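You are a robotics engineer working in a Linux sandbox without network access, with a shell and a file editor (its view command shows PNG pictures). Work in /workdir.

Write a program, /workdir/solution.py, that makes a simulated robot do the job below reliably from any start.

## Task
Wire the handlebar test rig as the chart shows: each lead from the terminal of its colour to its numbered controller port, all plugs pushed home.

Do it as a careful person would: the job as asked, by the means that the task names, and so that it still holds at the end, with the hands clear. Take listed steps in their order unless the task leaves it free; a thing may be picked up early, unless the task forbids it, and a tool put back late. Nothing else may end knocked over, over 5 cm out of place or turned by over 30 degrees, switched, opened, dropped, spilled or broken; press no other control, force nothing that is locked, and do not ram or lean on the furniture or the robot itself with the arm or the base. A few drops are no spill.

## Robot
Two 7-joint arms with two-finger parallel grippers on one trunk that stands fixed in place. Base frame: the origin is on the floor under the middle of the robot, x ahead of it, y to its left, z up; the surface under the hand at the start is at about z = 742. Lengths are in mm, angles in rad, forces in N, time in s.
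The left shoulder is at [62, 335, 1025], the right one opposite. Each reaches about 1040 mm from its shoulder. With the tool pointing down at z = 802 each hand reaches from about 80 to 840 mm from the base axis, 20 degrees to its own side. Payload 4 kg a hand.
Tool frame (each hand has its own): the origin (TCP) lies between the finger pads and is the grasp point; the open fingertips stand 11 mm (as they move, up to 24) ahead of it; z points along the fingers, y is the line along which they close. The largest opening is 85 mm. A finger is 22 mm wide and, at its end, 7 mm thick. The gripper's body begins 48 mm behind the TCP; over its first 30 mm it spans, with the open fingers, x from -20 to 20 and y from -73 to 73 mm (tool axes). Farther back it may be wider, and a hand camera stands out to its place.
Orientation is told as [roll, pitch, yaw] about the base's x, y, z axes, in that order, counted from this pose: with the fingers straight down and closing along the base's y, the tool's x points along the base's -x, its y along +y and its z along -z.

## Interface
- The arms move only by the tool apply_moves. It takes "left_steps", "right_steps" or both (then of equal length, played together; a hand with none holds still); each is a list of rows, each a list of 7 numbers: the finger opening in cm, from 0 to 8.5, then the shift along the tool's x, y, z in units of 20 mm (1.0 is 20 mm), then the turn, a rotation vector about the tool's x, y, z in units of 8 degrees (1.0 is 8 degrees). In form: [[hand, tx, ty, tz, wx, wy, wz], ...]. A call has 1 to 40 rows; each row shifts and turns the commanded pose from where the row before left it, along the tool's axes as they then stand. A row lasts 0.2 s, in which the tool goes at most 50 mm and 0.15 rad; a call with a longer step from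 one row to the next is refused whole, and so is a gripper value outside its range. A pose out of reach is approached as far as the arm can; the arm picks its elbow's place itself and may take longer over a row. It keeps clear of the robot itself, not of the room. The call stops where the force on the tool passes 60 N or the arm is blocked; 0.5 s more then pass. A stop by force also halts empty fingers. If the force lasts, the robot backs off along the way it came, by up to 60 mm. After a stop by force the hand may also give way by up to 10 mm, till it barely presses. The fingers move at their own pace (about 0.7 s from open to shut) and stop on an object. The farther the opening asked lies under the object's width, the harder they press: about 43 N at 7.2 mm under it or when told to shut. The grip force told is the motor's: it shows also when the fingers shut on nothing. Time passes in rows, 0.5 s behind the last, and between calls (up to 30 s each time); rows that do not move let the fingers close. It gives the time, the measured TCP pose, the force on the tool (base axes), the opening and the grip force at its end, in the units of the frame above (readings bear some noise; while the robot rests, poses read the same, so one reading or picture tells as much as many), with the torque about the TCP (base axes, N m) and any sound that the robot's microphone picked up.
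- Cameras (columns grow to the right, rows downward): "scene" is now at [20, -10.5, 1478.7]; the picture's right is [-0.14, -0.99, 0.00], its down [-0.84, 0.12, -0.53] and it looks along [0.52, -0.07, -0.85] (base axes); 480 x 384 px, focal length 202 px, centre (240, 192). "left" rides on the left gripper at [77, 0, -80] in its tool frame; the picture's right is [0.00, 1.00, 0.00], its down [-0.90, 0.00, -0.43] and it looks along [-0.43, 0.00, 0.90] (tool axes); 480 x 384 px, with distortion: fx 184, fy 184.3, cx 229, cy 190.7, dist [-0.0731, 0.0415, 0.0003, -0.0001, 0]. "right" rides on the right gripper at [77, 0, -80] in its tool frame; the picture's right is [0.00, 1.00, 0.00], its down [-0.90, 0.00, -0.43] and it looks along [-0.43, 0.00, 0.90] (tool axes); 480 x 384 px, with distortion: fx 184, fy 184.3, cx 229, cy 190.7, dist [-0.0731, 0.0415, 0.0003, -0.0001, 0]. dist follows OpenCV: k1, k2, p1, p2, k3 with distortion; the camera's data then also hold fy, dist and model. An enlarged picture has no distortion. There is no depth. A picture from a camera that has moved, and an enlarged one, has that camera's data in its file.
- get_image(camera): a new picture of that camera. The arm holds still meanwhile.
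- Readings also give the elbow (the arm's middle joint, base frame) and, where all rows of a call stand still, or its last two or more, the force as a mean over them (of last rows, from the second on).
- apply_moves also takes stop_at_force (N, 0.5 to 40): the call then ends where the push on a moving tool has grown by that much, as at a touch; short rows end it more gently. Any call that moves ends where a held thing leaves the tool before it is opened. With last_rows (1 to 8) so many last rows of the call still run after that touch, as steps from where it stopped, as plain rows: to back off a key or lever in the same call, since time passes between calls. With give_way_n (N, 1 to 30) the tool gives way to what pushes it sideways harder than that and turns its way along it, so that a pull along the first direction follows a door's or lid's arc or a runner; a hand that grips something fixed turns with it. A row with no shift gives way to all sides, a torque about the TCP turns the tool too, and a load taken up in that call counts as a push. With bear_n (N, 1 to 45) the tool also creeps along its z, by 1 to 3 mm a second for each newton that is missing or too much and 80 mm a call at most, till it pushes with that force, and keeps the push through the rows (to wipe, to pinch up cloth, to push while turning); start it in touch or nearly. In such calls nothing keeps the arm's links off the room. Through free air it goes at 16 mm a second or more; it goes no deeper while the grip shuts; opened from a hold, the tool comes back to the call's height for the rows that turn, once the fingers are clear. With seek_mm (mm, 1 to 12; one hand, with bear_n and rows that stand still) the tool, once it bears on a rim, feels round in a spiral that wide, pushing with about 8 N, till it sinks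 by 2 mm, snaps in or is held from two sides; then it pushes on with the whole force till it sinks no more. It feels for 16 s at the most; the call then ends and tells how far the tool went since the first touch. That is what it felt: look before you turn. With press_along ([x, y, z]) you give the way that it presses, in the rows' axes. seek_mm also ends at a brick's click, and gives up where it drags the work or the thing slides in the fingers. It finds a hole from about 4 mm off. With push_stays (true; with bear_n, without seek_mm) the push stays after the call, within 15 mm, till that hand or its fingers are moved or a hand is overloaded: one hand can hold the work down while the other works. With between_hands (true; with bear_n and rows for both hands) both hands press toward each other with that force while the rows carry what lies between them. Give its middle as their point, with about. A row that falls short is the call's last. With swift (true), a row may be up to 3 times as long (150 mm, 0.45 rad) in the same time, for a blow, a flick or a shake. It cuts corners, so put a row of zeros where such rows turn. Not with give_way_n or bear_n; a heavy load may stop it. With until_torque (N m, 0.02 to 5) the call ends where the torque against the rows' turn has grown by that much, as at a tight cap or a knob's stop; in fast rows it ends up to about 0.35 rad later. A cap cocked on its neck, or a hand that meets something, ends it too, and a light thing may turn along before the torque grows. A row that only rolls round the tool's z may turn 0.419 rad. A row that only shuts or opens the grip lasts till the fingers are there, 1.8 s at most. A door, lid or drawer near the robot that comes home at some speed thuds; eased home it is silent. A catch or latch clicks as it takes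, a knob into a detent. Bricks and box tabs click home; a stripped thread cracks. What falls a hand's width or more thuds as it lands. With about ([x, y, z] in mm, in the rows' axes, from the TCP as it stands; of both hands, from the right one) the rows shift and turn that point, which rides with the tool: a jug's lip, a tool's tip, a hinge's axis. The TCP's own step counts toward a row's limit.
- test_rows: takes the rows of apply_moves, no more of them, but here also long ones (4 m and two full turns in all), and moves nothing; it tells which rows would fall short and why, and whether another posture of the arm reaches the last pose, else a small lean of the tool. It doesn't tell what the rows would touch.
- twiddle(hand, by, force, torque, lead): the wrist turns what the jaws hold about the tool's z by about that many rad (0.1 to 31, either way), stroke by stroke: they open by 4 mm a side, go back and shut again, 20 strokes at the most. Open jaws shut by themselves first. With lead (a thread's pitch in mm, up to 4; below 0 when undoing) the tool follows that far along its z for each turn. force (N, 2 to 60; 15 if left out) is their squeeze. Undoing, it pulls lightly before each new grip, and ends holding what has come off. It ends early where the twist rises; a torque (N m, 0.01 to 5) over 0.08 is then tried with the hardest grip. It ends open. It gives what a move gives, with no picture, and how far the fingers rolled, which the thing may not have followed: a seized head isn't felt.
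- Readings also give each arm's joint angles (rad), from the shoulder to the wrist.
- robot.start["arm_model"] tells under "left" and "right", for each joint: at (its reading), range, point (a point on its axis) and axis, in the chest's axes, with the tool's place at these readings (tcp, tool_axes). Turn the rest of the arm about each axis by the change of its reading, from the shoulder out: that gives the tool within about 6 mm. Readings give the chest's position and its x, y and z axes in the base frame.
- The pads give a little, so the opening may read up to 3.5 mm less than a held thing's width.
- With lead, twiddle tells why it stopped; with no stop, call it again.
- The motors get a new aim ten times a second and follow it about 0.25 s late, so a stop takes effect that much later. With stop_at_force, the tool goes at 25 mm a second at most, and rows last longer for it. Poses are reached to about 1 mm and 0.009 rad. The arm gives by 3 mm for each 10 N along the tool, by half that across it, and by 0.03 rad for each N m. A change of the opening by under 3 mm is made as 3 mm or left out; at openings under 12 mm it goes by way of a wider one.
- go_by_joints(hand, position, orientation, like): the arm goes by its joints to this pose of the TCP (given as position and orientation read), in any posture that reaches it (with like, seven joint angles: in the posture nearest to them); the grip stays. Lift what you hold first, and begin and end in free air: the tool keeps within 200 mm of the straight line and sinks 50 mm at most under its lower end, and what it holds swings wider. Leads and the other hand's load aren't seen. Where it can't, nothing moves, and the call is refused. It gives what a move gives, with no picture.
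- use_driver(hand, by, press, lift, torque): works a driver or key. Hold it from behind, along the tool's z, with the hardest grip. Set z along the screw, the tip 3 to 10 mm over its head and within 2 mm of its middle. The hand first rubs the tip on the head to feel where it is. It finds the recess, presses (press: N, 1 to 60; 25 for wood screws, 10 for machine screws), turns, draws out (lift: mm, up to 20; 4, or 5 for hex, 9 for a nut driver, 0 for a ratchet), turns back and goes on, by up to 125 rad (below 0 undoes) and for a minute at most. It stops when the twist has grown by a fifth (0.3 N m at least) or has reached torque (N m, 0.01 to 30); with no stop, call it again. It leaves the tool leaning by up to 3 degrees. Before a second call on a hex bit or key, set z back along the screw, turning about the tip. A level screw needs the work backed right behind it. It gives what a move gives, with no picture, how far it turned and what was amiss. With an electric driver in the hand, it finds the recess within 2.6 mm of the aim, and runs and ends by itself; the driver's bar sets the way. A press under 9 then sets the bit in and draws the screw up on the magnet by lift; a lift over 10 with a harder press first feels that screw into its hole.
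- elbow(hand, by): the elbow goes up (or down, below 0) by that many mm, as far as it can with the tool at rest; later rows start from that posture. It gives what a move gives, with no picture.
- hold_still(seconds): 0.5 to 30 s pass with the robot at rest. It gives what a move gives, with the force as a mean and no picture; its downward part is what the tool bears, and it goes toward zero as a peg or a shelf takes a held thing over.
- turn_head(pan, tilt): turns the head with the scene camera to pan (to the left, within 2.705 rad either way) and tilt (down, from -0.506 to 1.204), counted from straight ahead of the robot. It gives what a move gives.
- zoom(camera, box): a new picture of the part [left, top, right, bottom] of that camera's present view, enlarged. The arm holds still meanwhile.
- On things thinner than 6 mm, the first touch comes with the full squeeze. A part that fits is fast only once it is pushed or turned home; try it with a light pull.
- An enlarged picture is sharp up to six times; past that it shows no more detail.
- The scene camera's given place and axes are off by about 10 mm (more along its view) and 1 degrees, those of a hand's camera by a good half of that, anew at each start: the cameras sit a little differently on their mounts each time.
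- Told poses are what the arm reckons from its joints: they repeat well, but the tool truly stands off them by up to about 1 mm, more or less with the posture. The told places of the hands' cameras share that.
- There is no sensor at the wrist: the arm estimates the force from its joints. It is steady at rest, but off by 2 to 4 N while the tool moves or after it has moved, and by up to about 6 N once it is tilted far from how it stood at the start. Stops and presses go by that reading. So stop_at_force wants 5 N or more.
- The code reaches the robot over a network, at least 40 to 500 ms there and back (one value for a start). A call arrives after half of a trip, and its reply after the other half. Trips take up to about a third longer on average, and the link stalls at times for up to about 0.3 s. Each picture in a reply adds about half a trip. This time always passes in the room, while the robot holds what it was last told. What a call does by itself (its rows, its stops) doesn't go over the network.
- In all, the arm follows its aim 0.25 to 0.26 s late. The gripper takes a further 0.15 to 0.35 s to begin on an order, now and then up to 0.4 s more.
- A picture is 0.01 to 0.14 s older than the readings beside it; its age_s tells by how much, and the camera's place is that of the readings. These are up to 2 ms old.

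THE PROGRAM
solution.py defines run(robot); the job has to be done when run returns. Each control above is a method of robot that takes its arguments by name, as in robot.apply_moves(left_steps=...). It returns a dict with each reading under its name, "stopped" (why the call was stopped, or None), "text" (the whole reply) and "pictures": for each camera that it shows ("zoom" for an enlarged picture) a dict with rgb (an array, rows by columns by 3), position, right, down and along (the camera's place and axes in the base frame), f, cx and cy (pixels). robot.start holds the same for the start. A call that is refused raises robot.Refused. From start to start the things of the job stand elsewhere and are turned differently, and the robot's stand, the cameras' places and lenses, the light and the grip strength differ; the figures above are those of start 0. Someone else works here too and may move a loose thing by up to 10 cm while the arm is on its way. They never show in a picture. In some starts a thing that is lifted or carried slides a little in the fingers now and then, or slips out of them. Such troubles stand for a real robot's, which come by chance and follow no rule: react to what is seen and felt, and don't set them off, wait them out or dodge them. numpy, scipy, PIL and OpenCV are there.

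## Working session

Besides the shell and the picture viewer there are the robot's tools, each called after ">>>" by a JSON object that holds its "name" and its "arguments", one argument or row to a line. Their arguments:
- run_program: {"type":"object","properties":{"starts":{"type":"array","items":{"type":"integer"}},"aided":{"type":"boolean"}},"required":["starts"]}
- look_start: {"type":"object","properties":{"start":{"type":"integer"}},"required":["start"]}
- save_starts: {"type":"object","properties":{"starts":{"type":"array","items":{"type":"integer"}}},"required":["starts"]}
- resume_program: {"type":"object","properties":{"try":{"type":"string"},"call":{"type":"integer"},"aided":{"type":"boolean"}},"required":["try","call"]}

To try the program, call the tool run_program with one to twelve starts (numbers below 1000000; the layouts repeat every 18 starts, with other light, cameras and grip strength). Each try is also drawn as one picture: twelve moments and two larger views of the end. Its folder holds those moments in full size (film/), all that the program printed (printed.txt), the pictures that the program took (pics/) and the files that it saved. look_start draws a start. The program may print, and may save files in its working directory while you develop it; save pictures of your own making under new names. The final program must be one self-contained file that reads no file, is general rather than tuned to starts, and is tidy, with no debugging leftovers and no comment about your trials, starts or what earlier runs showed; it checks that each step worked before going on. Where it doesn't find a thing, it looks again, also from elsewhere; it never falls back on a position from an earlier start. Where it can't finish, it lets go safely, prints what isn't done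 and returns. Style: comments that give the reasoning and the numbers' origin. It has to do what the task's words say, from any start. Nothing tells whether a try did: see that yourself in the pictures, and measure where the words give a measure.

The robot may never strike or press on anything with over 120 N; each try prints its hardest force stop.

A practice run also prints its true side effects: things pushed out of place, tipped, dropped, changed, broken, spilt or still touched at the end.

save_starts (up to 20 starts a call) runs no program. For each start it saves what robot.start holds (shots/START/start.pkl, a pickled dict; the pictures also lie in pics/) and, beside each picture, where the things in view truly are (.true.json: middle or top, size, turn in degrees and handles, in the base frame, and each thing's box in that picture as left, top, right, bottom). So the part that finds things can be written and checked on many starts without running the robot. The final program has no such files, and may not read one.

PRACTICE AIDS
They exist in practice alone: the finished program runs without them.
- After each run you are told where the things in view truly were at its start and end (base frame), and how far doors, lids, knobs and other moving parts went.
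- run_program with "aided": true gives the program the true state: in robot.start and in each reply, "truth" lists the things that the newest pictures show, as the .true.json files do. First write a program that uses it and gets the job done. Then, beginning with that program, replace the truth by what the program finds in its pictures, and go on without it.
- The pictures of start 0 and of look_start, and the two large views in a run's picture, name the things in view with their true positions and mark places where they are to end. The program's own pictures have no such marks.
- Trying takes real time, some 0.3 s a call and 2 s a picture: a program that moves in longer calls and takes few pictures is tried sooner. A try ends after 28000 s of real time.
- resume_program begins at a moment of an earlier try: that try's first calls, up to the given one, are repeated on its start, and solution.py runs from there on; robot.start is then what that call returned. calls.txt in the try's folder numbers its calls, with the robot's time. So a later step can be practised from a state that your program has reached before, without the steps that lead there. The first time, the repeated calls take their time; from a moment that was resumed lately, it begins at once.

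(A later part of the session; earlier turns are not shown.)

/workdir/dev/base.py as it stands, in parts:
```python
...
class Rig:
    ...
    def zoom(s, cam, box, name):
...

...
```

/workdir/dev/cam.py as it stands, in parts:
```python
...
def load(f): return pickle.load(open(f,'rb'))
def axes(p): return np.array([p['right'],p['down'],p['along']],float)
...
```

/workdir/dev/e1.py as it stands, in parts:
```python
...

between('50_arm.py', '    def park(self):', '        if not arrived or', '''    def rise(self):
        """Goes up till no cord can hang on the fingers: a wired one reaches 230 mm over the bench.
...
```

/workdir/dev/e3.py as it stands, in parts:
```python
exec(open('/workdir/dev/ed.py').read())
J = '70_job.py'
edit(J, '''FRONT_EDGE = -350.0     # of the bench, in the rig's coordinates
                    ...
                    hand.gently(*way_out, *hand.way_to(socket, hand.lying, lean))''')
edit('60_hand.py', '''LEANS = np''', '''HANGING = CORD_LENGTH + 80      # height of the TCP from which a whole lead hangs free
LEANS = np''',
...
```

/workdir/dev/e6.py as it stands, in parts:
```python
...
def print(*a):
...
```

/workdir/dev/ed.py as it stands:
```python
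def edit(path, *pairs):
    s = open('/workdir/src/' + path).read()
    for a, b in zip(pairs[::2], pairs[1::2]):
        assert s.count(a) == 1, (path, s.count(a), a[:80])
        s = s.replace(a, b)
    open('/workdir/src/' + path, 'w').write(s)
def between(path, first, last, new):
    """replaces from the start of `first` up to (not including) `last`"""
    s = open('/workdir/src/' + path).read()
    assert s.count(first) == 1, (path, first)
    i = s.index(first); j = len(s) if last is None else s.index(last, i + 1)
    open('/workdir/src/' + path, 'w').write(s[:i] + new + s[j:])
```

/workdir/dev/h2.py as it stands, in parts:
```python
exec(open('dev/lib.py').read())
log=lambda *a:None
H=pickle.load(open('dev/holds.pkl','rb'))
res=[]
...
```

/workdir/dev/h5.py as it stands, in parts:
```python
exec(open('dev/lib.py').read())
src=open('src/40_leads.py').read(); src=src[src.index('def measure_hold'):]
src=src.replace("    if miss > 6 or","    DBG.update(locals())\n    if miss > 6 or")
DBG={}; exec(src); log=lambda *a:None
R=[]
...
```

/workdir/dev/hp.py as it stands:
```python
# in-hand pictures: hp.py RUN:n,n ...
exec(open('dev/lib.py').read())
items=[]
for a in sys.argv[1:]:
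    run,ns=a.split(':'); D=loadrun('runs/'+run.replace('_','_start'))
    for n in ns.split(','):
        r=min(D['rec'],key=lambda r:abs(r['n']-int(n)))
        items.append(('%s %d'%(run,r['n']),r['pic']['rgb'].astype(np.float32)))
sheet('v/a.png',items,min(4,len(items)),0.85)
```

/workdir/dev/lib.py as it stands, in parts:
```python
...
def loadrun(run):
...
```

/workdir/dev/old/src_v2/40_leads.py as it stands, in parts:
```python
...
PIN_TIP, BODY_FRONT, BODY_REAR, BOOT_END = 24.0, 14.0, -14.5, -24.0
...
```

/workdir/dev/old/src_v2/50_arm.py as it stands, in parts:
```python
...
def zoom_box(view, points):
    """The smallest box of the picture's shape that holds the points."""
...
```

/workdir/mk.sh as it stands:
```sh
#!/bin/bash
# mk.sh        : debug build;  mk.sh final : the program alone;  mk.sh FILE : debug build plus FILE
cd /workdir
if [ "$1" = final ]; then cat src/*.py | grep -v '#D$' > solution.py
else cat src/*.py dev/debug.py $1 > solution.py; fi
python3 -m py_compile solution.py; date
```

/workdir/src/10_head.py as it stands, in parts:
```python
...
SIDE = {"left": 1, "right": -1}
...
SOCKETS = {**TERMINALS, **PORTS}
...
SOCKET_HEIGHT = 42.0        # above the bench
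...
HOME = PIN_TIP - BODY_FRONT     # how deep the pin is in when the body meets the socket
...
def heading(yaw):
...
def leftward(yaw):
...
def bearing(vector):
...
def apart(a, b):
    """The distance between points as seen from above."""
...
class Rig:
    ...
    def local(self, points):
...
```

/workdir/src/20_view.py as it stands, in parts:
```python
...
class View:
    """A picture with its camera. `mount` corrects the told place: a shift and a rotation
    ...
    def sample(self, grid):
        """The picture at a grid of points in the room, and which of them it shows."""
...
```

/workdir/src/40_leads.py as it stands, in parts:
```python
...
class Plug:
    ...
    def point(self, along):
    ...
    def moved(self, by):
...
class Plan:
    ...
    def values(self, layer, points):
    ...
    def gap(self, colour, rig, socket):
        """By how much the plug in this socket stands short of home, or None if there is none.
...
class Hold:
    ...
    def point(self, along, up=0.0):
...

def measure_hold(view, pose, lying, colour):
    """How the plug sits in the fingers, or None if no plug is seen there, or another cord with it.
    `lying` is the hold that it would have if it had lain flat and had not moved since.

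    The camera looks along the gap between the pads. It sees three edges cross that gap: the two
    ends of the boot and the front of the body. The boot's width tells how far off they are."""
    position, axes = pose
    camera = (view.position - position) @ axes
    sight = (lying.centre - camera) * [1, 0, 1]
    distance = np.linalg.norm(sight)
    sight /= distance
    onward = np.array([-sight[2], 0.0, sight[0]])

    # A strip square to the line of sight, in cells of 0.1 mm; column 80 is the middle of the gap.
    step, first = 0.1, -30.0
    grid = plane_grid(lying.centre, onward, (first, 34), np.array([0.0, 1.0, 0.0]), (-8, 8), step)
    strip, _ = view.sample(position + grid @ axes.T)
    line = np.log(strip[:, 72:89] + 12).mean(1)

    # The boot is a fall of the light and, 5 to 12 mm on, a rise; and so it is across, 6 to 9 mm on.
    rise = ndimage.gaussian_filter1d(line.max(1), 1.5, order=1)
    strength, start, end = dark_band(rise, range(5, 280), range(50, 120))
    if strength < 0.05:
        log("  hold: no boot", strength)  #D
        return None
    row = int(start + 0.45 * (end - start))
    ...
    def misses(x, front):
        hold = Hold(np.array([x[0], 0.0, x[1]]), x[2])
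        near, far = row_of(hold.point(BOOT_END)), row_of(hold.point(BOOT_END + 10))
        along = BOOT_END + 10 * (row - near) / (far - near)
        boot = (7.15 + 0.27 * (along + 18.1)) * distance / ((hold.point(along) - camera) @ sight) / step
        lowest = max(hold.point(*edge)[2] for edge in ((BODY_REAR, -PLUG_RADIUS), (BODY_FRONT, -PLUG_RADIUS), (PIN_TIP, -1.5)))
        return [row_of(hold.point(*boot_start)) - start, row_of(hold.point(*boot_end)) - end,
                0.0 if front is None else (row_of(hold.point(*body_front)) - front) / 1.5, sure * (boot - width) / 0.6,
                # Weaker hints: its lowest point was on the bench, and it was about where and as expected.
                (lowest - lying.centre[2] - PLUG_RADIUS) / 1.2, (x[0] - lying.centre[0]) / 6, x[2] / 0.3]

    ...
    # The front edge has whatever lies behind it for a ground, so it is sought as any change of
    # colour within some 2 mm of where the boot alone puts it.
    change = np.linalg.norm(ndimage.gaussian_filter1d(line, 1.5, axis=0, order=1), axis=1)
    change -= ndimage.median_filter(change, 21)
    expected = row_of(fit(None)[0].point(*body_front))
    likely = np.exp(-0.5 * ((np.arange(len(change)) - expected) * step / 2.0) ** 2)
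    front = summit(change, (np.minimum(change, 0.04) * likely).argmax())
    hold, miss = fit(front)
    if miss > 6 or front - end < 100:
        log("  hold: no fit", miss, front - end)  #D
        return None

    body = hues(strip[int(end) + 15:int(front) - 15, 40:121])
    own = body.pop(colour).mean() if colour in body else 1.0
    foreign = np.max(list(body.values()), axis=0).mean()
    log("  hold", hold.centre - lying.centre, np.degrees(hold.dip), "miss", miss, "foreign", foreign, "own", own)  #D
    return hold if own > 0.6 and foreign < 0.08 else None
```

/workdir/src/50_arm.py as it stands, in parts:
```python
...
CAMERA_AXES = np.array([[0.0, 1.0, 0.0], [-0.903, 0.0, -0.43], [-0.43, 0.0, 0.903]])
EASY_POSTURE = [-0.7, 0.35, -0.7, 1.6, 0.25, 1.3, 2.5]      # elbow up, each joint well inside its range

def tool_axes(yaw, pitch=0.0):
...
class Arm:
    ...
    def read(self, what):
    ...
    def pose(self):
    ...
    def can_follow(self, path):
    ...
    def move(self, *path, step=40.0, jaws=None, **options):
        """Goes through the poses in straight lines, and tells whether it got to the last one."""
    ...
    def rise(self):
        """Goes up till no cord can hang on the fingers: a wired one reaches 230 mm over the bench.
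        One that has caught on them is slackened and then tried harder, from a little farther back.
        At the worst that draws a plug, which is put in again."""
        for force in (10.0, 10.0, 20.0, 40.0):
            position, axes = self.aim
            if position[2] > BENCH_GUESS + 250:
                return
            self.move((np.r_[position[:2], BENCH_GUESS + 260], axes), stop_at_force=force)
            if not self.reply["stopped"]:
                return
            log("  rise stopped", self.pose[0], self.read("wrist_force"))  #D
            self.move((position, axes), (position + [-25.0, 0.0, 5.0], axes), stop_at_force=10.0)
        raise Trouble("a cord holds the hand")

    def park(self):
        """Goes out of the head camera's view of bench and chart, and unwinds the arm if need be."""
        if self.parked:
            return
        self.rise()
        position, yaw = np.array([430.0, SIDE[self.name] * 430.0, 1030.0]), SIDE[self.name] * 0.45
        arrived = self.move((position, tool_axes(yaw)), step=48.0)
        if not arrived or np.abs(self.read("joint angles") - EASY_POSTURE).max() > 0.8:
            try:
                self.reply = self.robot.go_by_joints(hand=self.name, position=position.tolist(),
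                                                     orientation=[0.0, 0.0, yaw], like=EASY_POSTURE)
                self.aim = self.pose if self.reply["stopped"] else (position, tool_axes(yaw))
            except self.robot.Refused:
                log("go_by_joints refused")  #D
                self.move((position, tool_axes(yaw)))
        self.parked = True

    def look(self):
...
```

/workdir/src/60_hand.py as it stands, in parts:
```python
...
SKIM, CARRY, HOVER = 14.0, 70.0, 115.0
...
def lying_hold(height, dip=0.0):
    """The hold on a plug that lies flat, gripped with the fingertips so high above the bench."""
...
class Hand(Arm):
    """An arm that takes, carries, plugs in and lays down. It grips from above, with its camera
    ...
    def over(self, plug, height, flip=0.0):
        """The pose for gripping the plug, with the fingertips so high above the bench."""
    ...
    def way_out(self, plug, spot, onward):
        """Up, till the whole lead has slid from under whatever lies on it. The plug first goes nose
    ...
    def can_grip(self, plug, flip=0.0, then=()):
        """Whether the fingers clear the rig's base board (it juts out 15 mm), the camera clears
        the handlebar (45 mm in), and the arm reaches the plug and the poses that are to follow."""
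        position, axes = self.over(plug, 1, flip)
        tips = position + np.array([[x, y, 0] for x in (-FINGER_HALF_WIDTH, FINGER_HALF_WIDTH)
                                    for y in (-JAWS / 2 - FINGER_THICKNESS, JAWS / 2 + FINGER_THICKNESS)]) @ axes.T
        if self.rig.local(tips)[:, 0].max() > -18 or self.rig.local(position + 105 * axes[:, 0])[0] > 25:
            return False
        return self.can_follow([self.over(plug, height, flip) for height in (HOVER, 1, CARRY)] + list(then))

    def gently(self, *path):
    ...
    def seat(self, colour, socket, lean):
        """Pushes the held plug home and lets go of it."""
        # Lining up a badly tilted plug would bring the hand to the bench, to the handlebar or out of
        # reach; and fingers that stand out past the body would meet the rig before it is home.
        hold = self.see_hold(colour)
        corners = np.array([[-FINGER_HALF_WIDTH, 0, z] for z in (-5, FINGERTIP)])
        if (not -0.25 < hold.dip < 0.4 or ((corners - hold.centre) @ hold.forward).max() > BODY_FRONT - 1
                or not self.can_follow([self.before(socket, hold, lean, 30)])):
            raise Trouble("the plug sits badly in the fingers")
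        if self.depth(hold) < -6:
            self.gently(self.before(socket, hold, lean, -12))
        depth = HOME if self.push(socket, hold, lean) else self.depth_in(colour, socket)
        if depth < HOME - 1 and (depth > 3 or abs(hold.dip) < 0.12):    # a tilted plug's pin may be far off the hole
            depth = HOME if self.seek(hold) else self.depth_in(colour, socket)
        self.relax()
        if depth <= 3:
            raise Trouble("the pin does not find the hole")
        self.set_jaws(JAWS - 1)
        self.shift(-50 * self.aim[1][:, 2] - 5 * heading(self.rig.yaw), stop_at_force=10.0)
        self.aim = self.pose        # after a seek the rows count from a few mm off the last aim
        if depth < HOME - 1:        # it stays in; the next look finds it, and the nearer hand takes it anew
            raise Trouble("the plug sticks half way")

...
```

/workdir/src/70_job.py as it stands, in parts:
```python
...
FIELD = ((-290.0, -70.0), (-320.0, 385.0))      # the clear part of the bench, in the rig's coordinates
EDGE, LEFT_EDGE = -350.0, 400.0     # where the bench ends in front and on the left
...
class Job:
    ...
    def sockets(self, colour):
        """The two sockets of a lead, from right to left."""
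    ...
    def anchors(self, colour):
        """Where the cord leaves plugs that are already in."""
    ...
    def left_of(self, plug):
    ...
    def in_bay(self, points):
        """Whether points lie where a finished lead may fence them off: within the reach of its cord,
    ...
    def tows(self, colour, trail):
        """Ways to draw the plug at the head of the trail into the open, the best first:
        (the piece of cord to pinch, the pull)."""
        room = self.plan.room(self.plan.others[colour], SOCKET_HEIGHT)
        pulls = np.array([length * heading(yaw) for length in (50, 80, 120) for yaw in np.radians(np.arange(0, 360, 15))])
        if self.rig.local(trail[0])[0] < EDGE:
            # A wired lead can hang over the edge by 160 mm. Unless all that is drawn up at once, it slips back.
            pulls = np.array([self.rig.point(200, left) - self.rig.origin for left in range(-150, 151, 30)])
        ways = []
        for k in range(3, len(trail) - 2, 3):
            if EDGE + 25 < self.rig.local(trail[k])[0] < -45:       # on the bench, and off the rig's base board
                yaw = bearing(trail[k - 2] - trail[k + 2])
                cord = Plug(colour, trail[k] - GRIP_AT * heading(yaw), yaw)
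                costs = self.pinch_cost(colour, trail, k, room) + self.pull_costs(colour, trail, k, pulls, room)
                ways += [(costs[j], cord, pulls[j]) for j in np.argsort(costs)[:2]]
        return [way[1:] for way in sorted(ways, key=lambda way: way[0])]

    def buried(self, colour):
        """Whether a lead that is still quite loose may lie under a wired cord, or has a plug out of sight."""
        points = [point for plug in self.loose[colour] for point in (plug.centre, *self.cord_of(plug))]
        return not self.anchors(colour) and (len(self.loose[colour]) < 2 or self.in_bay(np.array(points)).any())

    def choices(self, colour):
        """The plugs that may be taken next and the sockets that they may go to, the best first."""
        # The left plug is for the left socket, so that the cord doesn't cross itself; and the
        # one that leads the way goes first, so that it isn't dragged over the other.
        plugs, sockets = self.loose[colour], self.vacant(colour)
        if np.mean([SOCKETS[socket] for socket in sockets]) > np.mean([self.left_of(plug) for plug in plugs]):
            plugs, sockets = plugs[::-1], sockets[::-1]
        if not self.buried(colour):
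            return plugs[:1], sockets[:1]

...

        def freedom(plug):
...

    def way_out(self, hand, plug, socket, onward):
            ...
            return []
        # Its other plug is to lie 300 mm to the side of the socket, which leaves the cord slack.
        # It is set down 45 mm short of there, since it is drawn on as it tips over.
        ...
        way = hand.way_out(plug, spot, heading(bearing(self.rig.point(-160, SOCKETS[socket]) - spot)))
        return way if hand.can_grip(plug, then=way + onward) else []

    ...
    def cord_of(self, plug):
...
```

View /workdir/v/a.png

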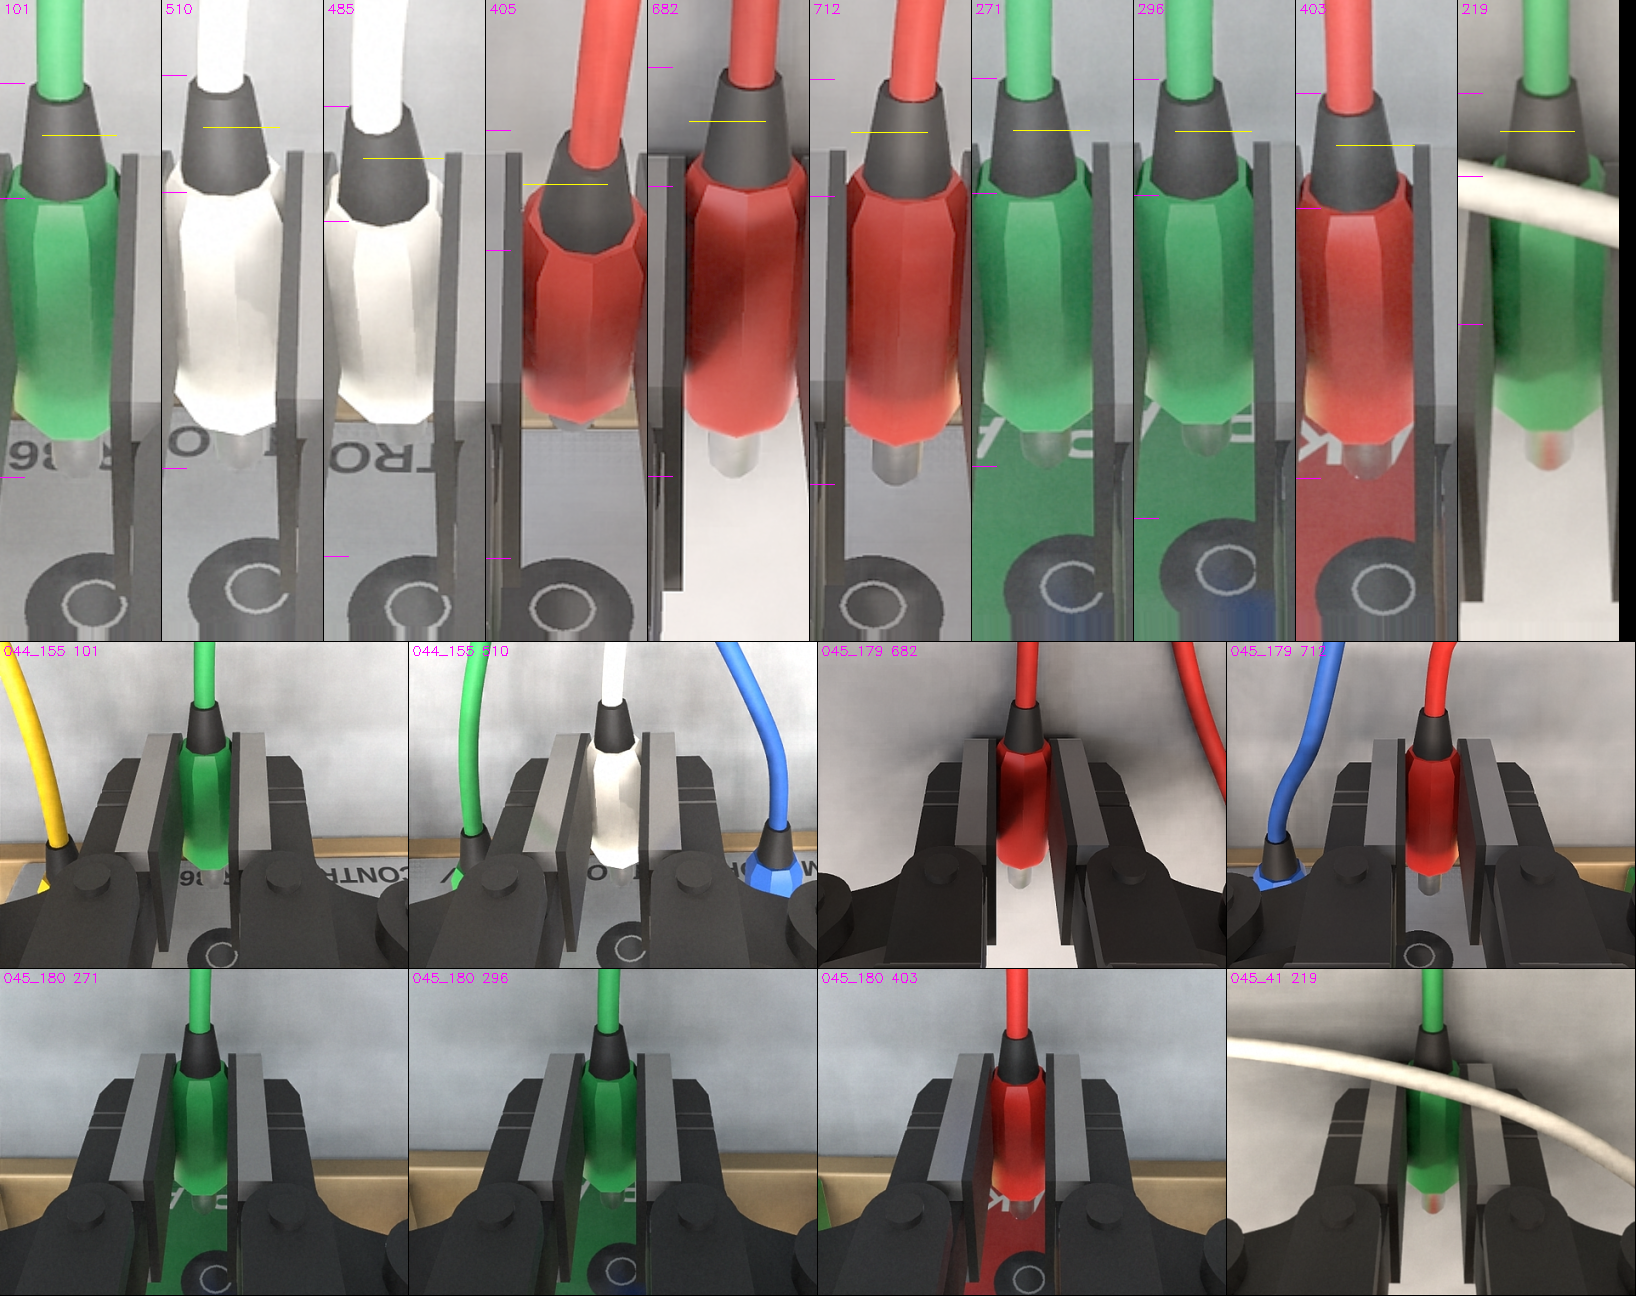

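```bash
cd /workdir && python3 - <<'E'
exec(open('/workdir/dev/ed.py').read())
edit('40_leads.py','''    # A strip square to the line of sight, in cells of 0.1 mm; column 80 is the middle of the gap.
''','''    # A strip square to the line of sight, in cells of 0.1 mm. The camera may sit 10 mm to one side,
    # so the strip is sheared till column 80 runs along the middle of the gap at the plug's level.
''','''    strip, _ = view.sample(position + grid @ axes.T)
''','''    grid[..., 1] += camera[1] * (lying.centre[2] - grid[..., 2]) / (lying.centre[2] - camera[2])
    strip, _ = view.sample(position + grid @ axes.T)
''')
E
python3 dev/h2.py v | cut -c1-160; python3 - <<'E'
exec(open('dev/lib.py').read())
log=lambda *a:None
src=open('src/40_leads.py').read(); src=src[src.index('def measure_hold'):]
src=src.replace("    if miss > 6 or","    DBG.update(locals())\n    if miss > 6 or")
DBG={}; exec(src)
H=pickle.load(open('dev/holds.pkl','rb')); R=[]
for o in H:
    if o['who']!='seat': continue
    v=View.__new__(View); vars(v).update(o['view']); DBG.clear()
    measure_hold(v,o['pose'],lying_hold(o['h']),o['col'])
    if DBG: R.append((DBG['camera'][1],(DBG['left']+DBG['right'])/2-80,DBG['miss'],DBG['front']-DBG['expected']))
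R=np.array(R); print(np.percentile(R,[0,1,5,50,95,99,100],axis=0)); print(np.polyfit(R[:,0],R[:,1],1))
E
```

```text
take 513 none 5 med [-0.47  0.83  0.51] p95 [2.22 2.33 1.95] gross 4
   033_start149 218 green None 90
   033_start41 217 green [-2.8 10.3 -8.1] 90
   044_start167 217 green [ -6.3  21.8 -20.2] 90
   044_start171 360 red None 87
   044_start173 241 blue None 92
   044_start173 260 blue None 93
   044_start41 215 green [-3.5 10.  -7. ] 90
   045_start179 483 red None 90
   045_start41 219 green [ 15.   -6.2 -29.4] 90
seat 496 none 1 med [-0.45  0.74  0.58] p95 [1.79 2.1  1.7 ] gross 0
   045_start179 405 red None 68
depth_in 14 none 0 med [-0.56  0.51  0.5 ] p95 [2.25 2.04 4.14] gross 1
[[ -6.65 -19.72   0.02 -26.48]
 [ -6.17 -16.65   0.05 -11.35]
 [ -5.51 -13.24   0.11  -5.92]
 [  0.35   0.24   0.58   2.38]
 [  7.72  11.6    1.55   9.64]
 [ 10.08  15.27   1.99  14.11]
 [ 11.28  18.77   2.78  21.35]]
[ 0.27 -0.37]
```

```bash
cd /workdir && cat > dev/h6.py <<'E'
exec(open('dev/lib.py').read())
log=lambda *a:None
src=open('src/40_leads.py').read(); src=src[src.index('def measure_hold'):]
src=src.replace("    if miss > 6 or","    DBG.update(locals())\n    if miss > 6 or")
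DBG={}; exec(src)
for o in pickle.load(open('dev/holds.pkl','rb')):
    T=o['T']
    if T is None or abs(T['tilt']-90)<7 or o['who']=='depth_in': continue
    v=View.__new__(View); vars(v).update(o['view']); p,a=o['pose']; DBG.clear()
    h=measure_hold(v,o['pose'],lying_hold(o['h']),o['col']); c=(np.array(T['centre'])-p)@a; l=lying_hold(o['h']).centre
    print(o['run'][1:3],o['run'][-3:],o['n'],o['who'],o['col'],'true',np.round(c-l,1)[[0,2]],T['tilt']-90,'meas',h and (np.round(h.centre-l,1)[[0,2]],round(np.degrees(h.dip))),DBG and (round(DBG['miss'],1),round(DBG['front']-DBG['expected'])))
E
python3 dev/h6.py | sed 's/array//g; s/np.float64//g'
```

```text
33 155 323 take blue true [ 0.6 -2.2] -7 meas (([ 1.3, -1.3]), 8) ((0.4), 5)
33 155 328 seat blue true [ 0.9 -2.1] -7 meas (([ 0.8, -1.5]), 7) ((0.8), 4)
38 155 367 take blue true [-6.9 -6.7] 11 meas (([-6.7, -3.4]), -14) ((0.2), 11)
38 155 373 seat blue true [-5.6 -6. ] 11 meas (([-4.4, -5.9]), -11) ((0.4), 10)
38 165 141 take white true [ 1.7 -3.1] -8 meas (([ 2.6, -2.8]), 8) ((1.1), 9)
38 165 146 seat white true [ 2.4 -2.9] -9 meas (([ 3. , -3.1]), 8) ((1.3), 10)
44 155 277 take white true [ 3.9 -3.8] -16 meas (([ 5.8, -6.3]), 16) ((0.7), 8)
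44 155 283 seat white true [ 3.6 -4.5] -16 meas (([ 5.7, -6. ]), 16) ((0.9), 9)
44 155 374 take blue true [-1.7 -2.6] -7 meas (([-0.3, -1.5]), 8) ((0.4), 5)
44 155 380 seat blue true [-2.1 -2.3] -7 meas (([-1.7, -1.4]), 6) ((0.0), 0)
44 155 479 take white true [ 1.5 -2. ] -12 meas (([ 3. , -3.2]), 12) ((0.6), 5)
44 155 485 seat white true [ 1.8 -2.2] -12 meas (([ 2.4, -2.6]), 12) ((0.6), 3)
44 171 387 take red true [ 1.3 -2.2] -11 meas (([ 1. , -1.9]), 11) ((0.8), 9)
44 171 392 seat red true [ 0.8 -2.4] -11 meas (([ 2.2, -3.9]), 12) ((2.1), 14)
45 176 303 seat red true [2.6 3.8] 7 meas (([0.7, 2.5]), -7) ((0.4), -18)
45 179 207 take blue true [ 0.  -5.4] 7 meas (([ 1.8, -6.6]), -5) ((2.1), 31)
45 179 213 seat blue true [ 0.7 -5.3] 7 meas (([ 0. , -4.2]), -9) ((0.2), 9)
45 179 370 take red true [ 1.3 -3.6] -13 meas (([ 2.3, -3.4]), 14) ((1.3), 8)
45 179 375 seat red true [ 1.9 -3.4] -13 meas (([ 4. , -5.2]), 14) ((1.4), 12)
45 179 400 take red true [ 2.5 -5.6] -22 meas (([ 4. , -5.5]), 22) ((0.1), 2)
45 179 405 seat red true [ 3.  -5.4] -22 meas None ((1.4), -3)
45 181 193 take green true [ 1.6 -3.1] -8 meas (([ 1.6, -2.7]), 8) ((0.3), 3)
45 181 199 seat green true [ 1.1 -2.8] -8 meas (([ 1.8, -3.4]), 8) ((0.5), 6)
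```

```bash
cd /workdir && grep -E "^\[(28[6-9]|29[0-9]|30[0-9]|31[0-9]|32[2-9]|33[0-2])\]" runs/045_start178/log.txt | grep -v "seat " | cut -c1-260 | sed 's/the force on the tool changed.*tool got//'; python3 - <<'E'
exec(open('dev/lib.py').read())
D=loadrun('runs/045_start178')
print(' '.join('%d%s'%(r['n'],r['cam'][0]) for r in D['rec'] if 283<r['n']<345))
E
python3 dev/hp.py 045_178:286,288,295,299,303,322,324,339
```

```text
[286] loose {'red': [(-79, -257, -16, 0.9), (-58, -189, -16, 0.91)]}
[286] === connect red 1 right 0.00
[286]   spot [-250.  310.  -36.]
[286]   out [array([-125.  , -256.94,  458.  ])]
[288] take right [ -78.75 -257.41] -17.19 1.00
[288]   brush [-0.89 -2.87] -0.53
[298]   grip 0.17 12.0
[299]   hold [0.2  0.   1.51] -0.41 miss 0.23 foreign 0.00 own 1.00
[299]   back -25
[308]   stopped stopped in row 3 (right hand):  [-249.    355.27  419.07] [-1.4  0.2  0. ]
[310] TROUBLE red the hand was stopped on its way
[322] loose {'red': [(-177, -256, 95, 0.85), (-102, -249, 30, 0.95)]}
[322] === tow red right 0.00 [-131.92 -265.28  -36.  ] [-80.   0.   0.]
[324]   cord at [-135.57 -268.42  -36.48] [-134.25 -269.2   -38.48] 0.89
[329]   cord 2.27 3.1
[331]   stopped stopped in row 4 (right hand):  [-181.36 -271.64   -9.23] [ 0.9 -3.   2.8]
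[332] TROUBLE red the hand was stopped on its way
285s 286s 288r 295r 299r 303s 305s 307s 321s 322s 324r 338s 339s 341r
```

View /workdir/v/a.png

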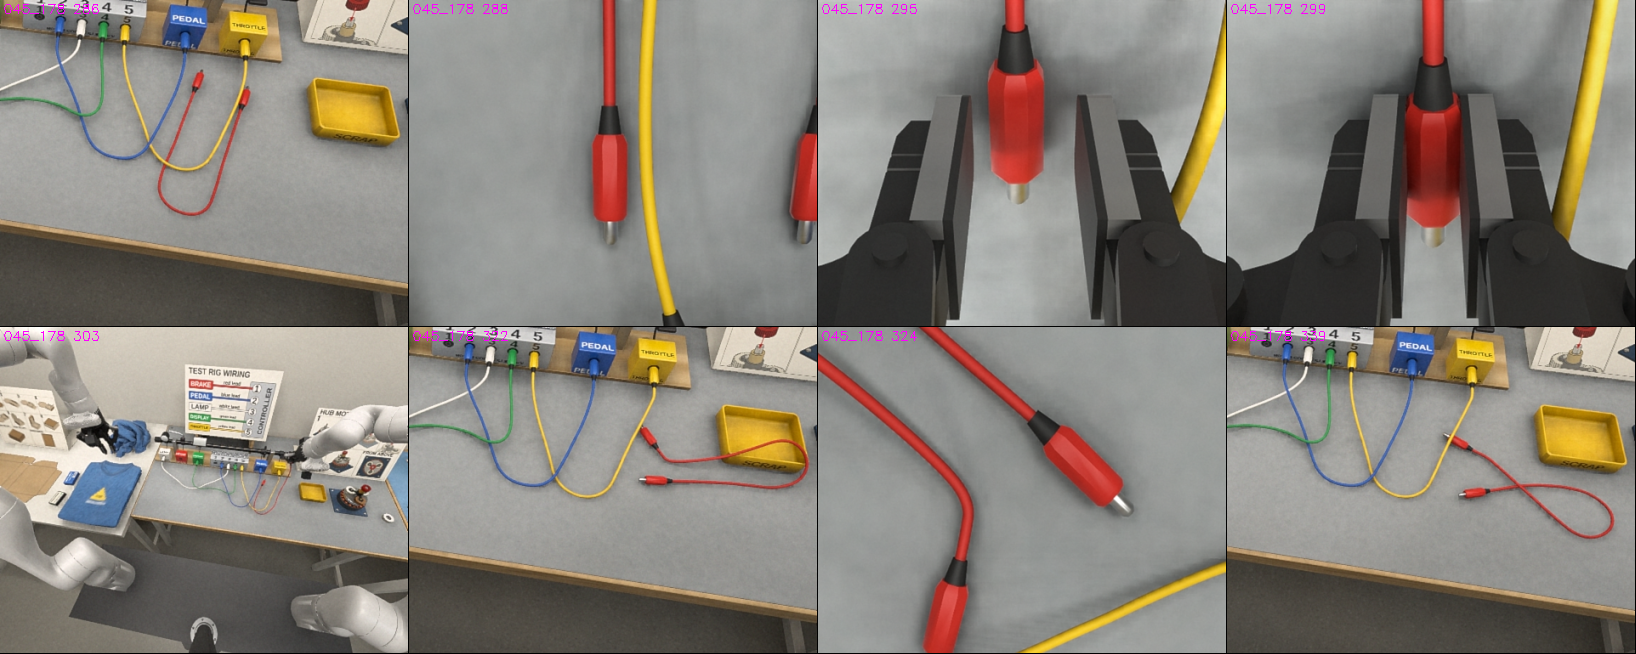

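```bash
cd /workdir && python3 - <<'E'
exec(open('/workdir/dev/ed.py').read())
edit('50_arm.py','''        """Goes out of the head camera's view of bench and chart, and unwinds the arm if need be."""
''','''        """Goes out of the head camera's view of bench and chart, and out of the way of the other
        hand, which comes up to 420 mm over to this side. Unwinds the arm if need be."""
''','np.array([430.0, SIDE[self.name] * 430.0, 1030.0]), SIDE[self.name] * 0.45','np.array([400.0, SIDE[self.name] * 590.0, 1030.0]), SIDE[self.name] * 0.7',
'''            log("  rise stopped", self.pose[0], self.read("wrist_force"))  #D
''','''            log("  rise stopped", self.pose[0], self.read("wrist_force"))  #D
            self.look(); self.robot.zoom(camera="scene", box=View(self.robot.get_image(camera="scene")["pictures"]["scene"]).zoom_box(self.pose[0] + np.array([[120, 120, 80], [-120, -120, -100], [120, -120, 0], [-120, 120, 0]])))  #D
''')
edit('60_hand.py','''        if depth < HOME - 1 and (depth > 3 or abs(hold.dip) < 0.12):    # a tilted plug's pin may be far off the hole
''','''        if depth < HOME - 1:
''','''        the handlebar (45 mm in), and the arm reaches the plug and the poses that are to follow."""
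''','''        the handlebar (45 mm in), and the arm reaches the plug and the poses that are to follow.
        The wrist's last joint runs out when the hand turns far inward, so 0.2 rad are kept to spare."""
''','''        return self.can_follow([self.over(plug, height, flip) for height in (HOVER, 1, CARRY)] + list(then))
''','''        spare = self.over(plug, HOVER, flip - 0.2 * SIDE[self.name])
        return self.can_follow([spare, self.over(plug, 1, flip), self.over(plug, CARRY, flip), *then])
''')
edit('40_leads.py','own > 0.6 and foreign','own > 0.45 and foreign')
between('70_job.py','    def buried(self, colour):','    def choices(','''    def buried(self, colour):
        """Whether a lead that is still quite loose may lie under a wired cord, would be drawn over
        one on its way to its sockets, or has a plug out of sight."""
        plugs = self.loose[colour]
        points = [point for plug in plugs for point in self.cord_of(plug)]
        for plug, socket in zip(plugs, self.sockets(colour)):
            points += list(np.linspace(plug.centre, self.rig.point(-65, SOCKETS[socket]), 12))
        return not self.anchors(colour) and (len(plugs) < 2 or self.in_bay(np.array(points)).any())

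''')
between('70_job.py','        # Its other plug is to lie 300 mm','        return way if hand.can_grip','''        # Its other plug is to lie 270 mm to the side of the socket, which leaves the cord slack. It
        # is set down 80 mm short of there, as it is drawn on that far, and 30 mm clear of the edge.
        other, = set(self.sockets(plug.colour)) - {socket}
        aside = np.sign(SOCKETS[other] - SOCKETS[socket])
        spots = self.spots(plug.colour, self.rig.point(-230, SOCKETS[socket] + 270 * aside), hand)
        spots = (spot.moved(80 * aside * leftward(self.rig.yaw)) for spot in spots)
        spot = next(spot.centre for spot in spots if FIELD[1][0] < self.left_of(spot) < LEFT_EDGE - 30)
        log("  spot", self.rig.local(spot) - [0, 80 * aside, 0])  #D
        way = hand.way_out(plug, spot, heading(bearing(self.rig.point(-160, SOCKETS[socket]) - spot)))
''')
edit('70_job.py','''        room = self.plan.room(self.plan.others[colour], SOCKET_HEIGHT)
        pulls = np.array(''','''        room = self.plan.room(self.plan.others[colour], SOCKET_HEIGHT)
        for plug in self.loose[colour]:
            if apart(plug.point(BOOT_END), trail[0]) > 10:      # the lead's other plug is in the way as well
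                room = np.minimum(room, apart(self.plan.grid, plug.centre) - BODY_FRONT)
        pulls = np.array(''')
E
cat > dev/x_park.py <<'E'

def run(robot):
    hands={n:Hand(robot,n) for n in SIDE}
    for h in hands.values():
        h.park(); print(h.name,h.read('joint angles'),h.read('position'),h.read('elbow'))
    for h in hands.values():
        h.move((np.array([500.,0,900]),tool_axes(0)))
        print(h.name,'mid',h.read('joint angles'))
        h.rise(); a=h.move((np.array([400.0, SIDE[h.name] * 590.0, 1030.0]), tool_axes(SIDE[h.name] * 0.7)), step=48.0)
        print(h.name,a,h.read('joint angles')-EASY_POSTURE)
    robot.get_image(camera='scene')
E
./mk.sh dev/x_park.py
```

```text
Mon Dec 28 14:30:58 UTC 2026
```

>>> {"name": "run_program", "arguments": {
  "starts": [180,181],
  "aided": true
}}

```text
start 180: the program ran to its end; ended at 47 s after 10 calls; force stops 0; side effects: none; picture: runs/046_start180/film.png
truly, at the start (base frame, mm): white rig lead middle [424.0, -204.0, 745.0]; white lead plug middle [573.0, -186.0, 748.0], turned -100.0 degrees; white lead plug middle [526.0, -260.0, 748.0], turned -88.0 degrees; red rig lead middle [433.0, -333.0, 746.0]; red lead plug middle [566.0, -341.0, 748.0], turned -109.0 degrees; red lead plug middle [542.0, -409.0, 748.0], turned -111.0 degrees; green rig lead middle [339.0, 58.0, 744.0]; green lead plug middle [467.0, 93.0, 748.0], turned -91.0 degrees; green lead plug middle [467.0, 21.0, 748.0], turned -91.0 degrees; blue rig lead middle [435.0, 28.0, 745.0]; blue lead plug middle [562.0, 69.0, 748.0], turned -88.0 degrees; blue lead plug middle [565.0, -3.0, 748.0], turned -88.0 degrees; yellow rig lead middle [444.0, -253.0, 746.0]; yellow lead plug middle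 [576.0, -220.0, 748.0], turned -89.0 degrees; yellow lead plug middle [569.0, -290.0, 748.0], turned -93.0 degrees; scrap tray middle [552.0, -569.0, 756.0], turned -90.0 degrees
truly, at the end (base frame, mm): white rig lead middle [424.0, -204.0, 745.0]; white lead plug middle [573.0, -186.0, 748.0], turned -100.0 degrees; white lead plug middle [526.0, -260.0, 748.0], turned -88.0 degrees; red rig lead middle [433.0, -333.0, 746.0]; red lead plug middle [566.0, -341.0, 748.0], turned -109.0 degrees; red lead plug middle [542.0, -409.0, 748.0], turned -111.0 degrees; green rig lead middle [339.0, 58.0, 744.0]; green lead plug middle [467.0, 93.0, 748.0], turned -91.0 degrees; green lead plug middle [467.0, 21.0, 748.0], turned -91.0 degrees; blue rig lead middle [435.0, 28.0, 745.0]; blue lead plug middle [562.0, 69.0, 748.0], turned -88.0 degrees; blue lead plug middle [565.0, -3.0, 748.0], turned -88.0 degrees; yellow rig lead middle [444.0, -253.0, 746.0]; yellow lead plug middle [576.0, -220.0, 748.0], turned -89.0 degrees; yellow lead plug middle [569.0, -290.0, 748.0], turned -93.0 degrees; red knurled nut middle [532.0, -729.0, 859.0], turned -90.0 degrees
left [-0.74  0.31 -0.12  1.54  0.04  1.29  3.06] [ 400.3  589.1 1029.6] [ 149.9  420.1 1426. ]
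right [-1.07  0.37 -0.59  1.53  0.21  1.31  2.9 ] [ 400.  -589.9 1029.6] [ 124.9 -463.3 1419.1]
left mid [ 0.41  0.74 -0.44  1.33  0.32  1.14  2.27]
left True [-0.05 -0.04  0.57 -0.06 -0.22 -0.01  0.57]
right mid [ 0.28  0.81 -0.71  1.31  0.53  1.22  2.12]
right True [-0.36  0.01  0.13 -0.07 -0.05  0.01  0.41]

start 181: the program ran to its end; ended at 34 s after 9 calls; force stops 0; side effects: none; picture: runs/046_start181/film.png
truly, at the start (base frame, mm): white rig lead middle [507.0, 41.0, 745.0]; white lead plug middle [631.0, 90.0, 748.0], turned -84.0 degrees; white lead plug middle [639.0, 18.0, 748.0], turned -84.0 degrees; red rig lead middle [398.0, -178.0, 745.0]; red lead plug middle [531.0, -168.0, 748.0], turned -104.0 degrees; red lead plug middle [517.0, -239.0, 748.0], turned -104.0 degrees; green rig lead middle [400.0, 169.0, 744.0]; green lead plug middle [520.0, 226.0, 748.0], turned -81.0 degrees; green lead plug middle [532.0, 155.0, 748.0], turned -80.0 degrees; blue rig lead middle [471.0, 184.0, 746.0]; blue lead plug middle [588.0, 234.0, 748.0], turned -78.0 degrees; blue lead plug middle [602.0, 163.0, 748.0], turned -78.0 degrees; yellow rig lead middle [484.0, -193.0, 745.0]; yellow lead plug middle [591.0, -113.0, 748.0], turned -69.0 degrees; yellow lead plug middle [617.0, -180.0, 748.0], turned -69.0 degrees
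truly, at the end (base frame, mm): white rig lead middle [507.0, 41.0, 745.0]; white lead plug middle [631.0, 90.0, 748.0], turned -84.0 degrees; white lead plug middle [639.0, 18.0, 748.0], turned -84.0 degrees; red rig lead middle [398.0, -178.0, 745.0]; red lead plug middle [531.0, -168.0, 748.0], turned -104.0 degrees; red lead plug middle [517.0, -239.0, 748.0], turned -104.0 degrees; green rig lead middle [400.0, 169.0, 744.0]; green lead plug middle [520.0, 226.0, 748.0], turned -81.0 degrees; green lead plug middle [532.0, 155.0, 748.0], turned -80.0 degrees; blue rig lead middle [471.0, 184.0, 746.0]; blue lead plug middle [588.0, 234.0, 748.0], turned -78.0 degrees; blue lead plug middle [602.0, 163.0, 748.0], turned -78.0 degrees; yellow rig lead middle [484.0, -193.0, 745.0]; yellow lead plug middle [591.0, -113.0, 748.0], turned -69.0 degrees; yellow lead plug middle [617.0, -180.0, 748.0], turned -69.0 degrees; red knurled nut middle [582.0, -579.0, 859.0], turned -90.0 degrees
left [-1.19  0.42 -0.8   1.52  0.3   1.34  2.81] [ 402.3  589.3 1029.3] [ 115.1  487.  1411. ]
right [-0.97  0.34 -0.43  1.53  0.14  1.3   2.97] [ 399.7 -590.9 1029.4] [ 133.9 -448.1 1422.1]
left mid [ 0.24  0.83 -0.8   1.32  0.6   1.23  2.07]
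left True [-0.46  0.04 -0.03 -0.07  0.02  0.02  0.34]
right mid [ 0.31  0.78 -0.63  1.32  0.47  1.18  2.16]
right True [-0.24 -0.02  0.3  -0.06 -0.12 -0.01  0.47]
```

```bash
cd /workdir && python3 - <<'E'
exec(open('/workdir/dev/ed.py').read())
edit('50_arm.py','SIDE[self.name] * 0.7','SIDE[self.name] * 0.9','[-0.7, 0.35, -0.7, 1.6, 0.25, 1.3, 2.5]  ','[-1.0, 0.35, -0.6, 1.55, 0.2, 1.3, 2.7]  ')
E
./mk.sh
```

```text
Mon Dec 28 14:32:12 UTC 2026
```

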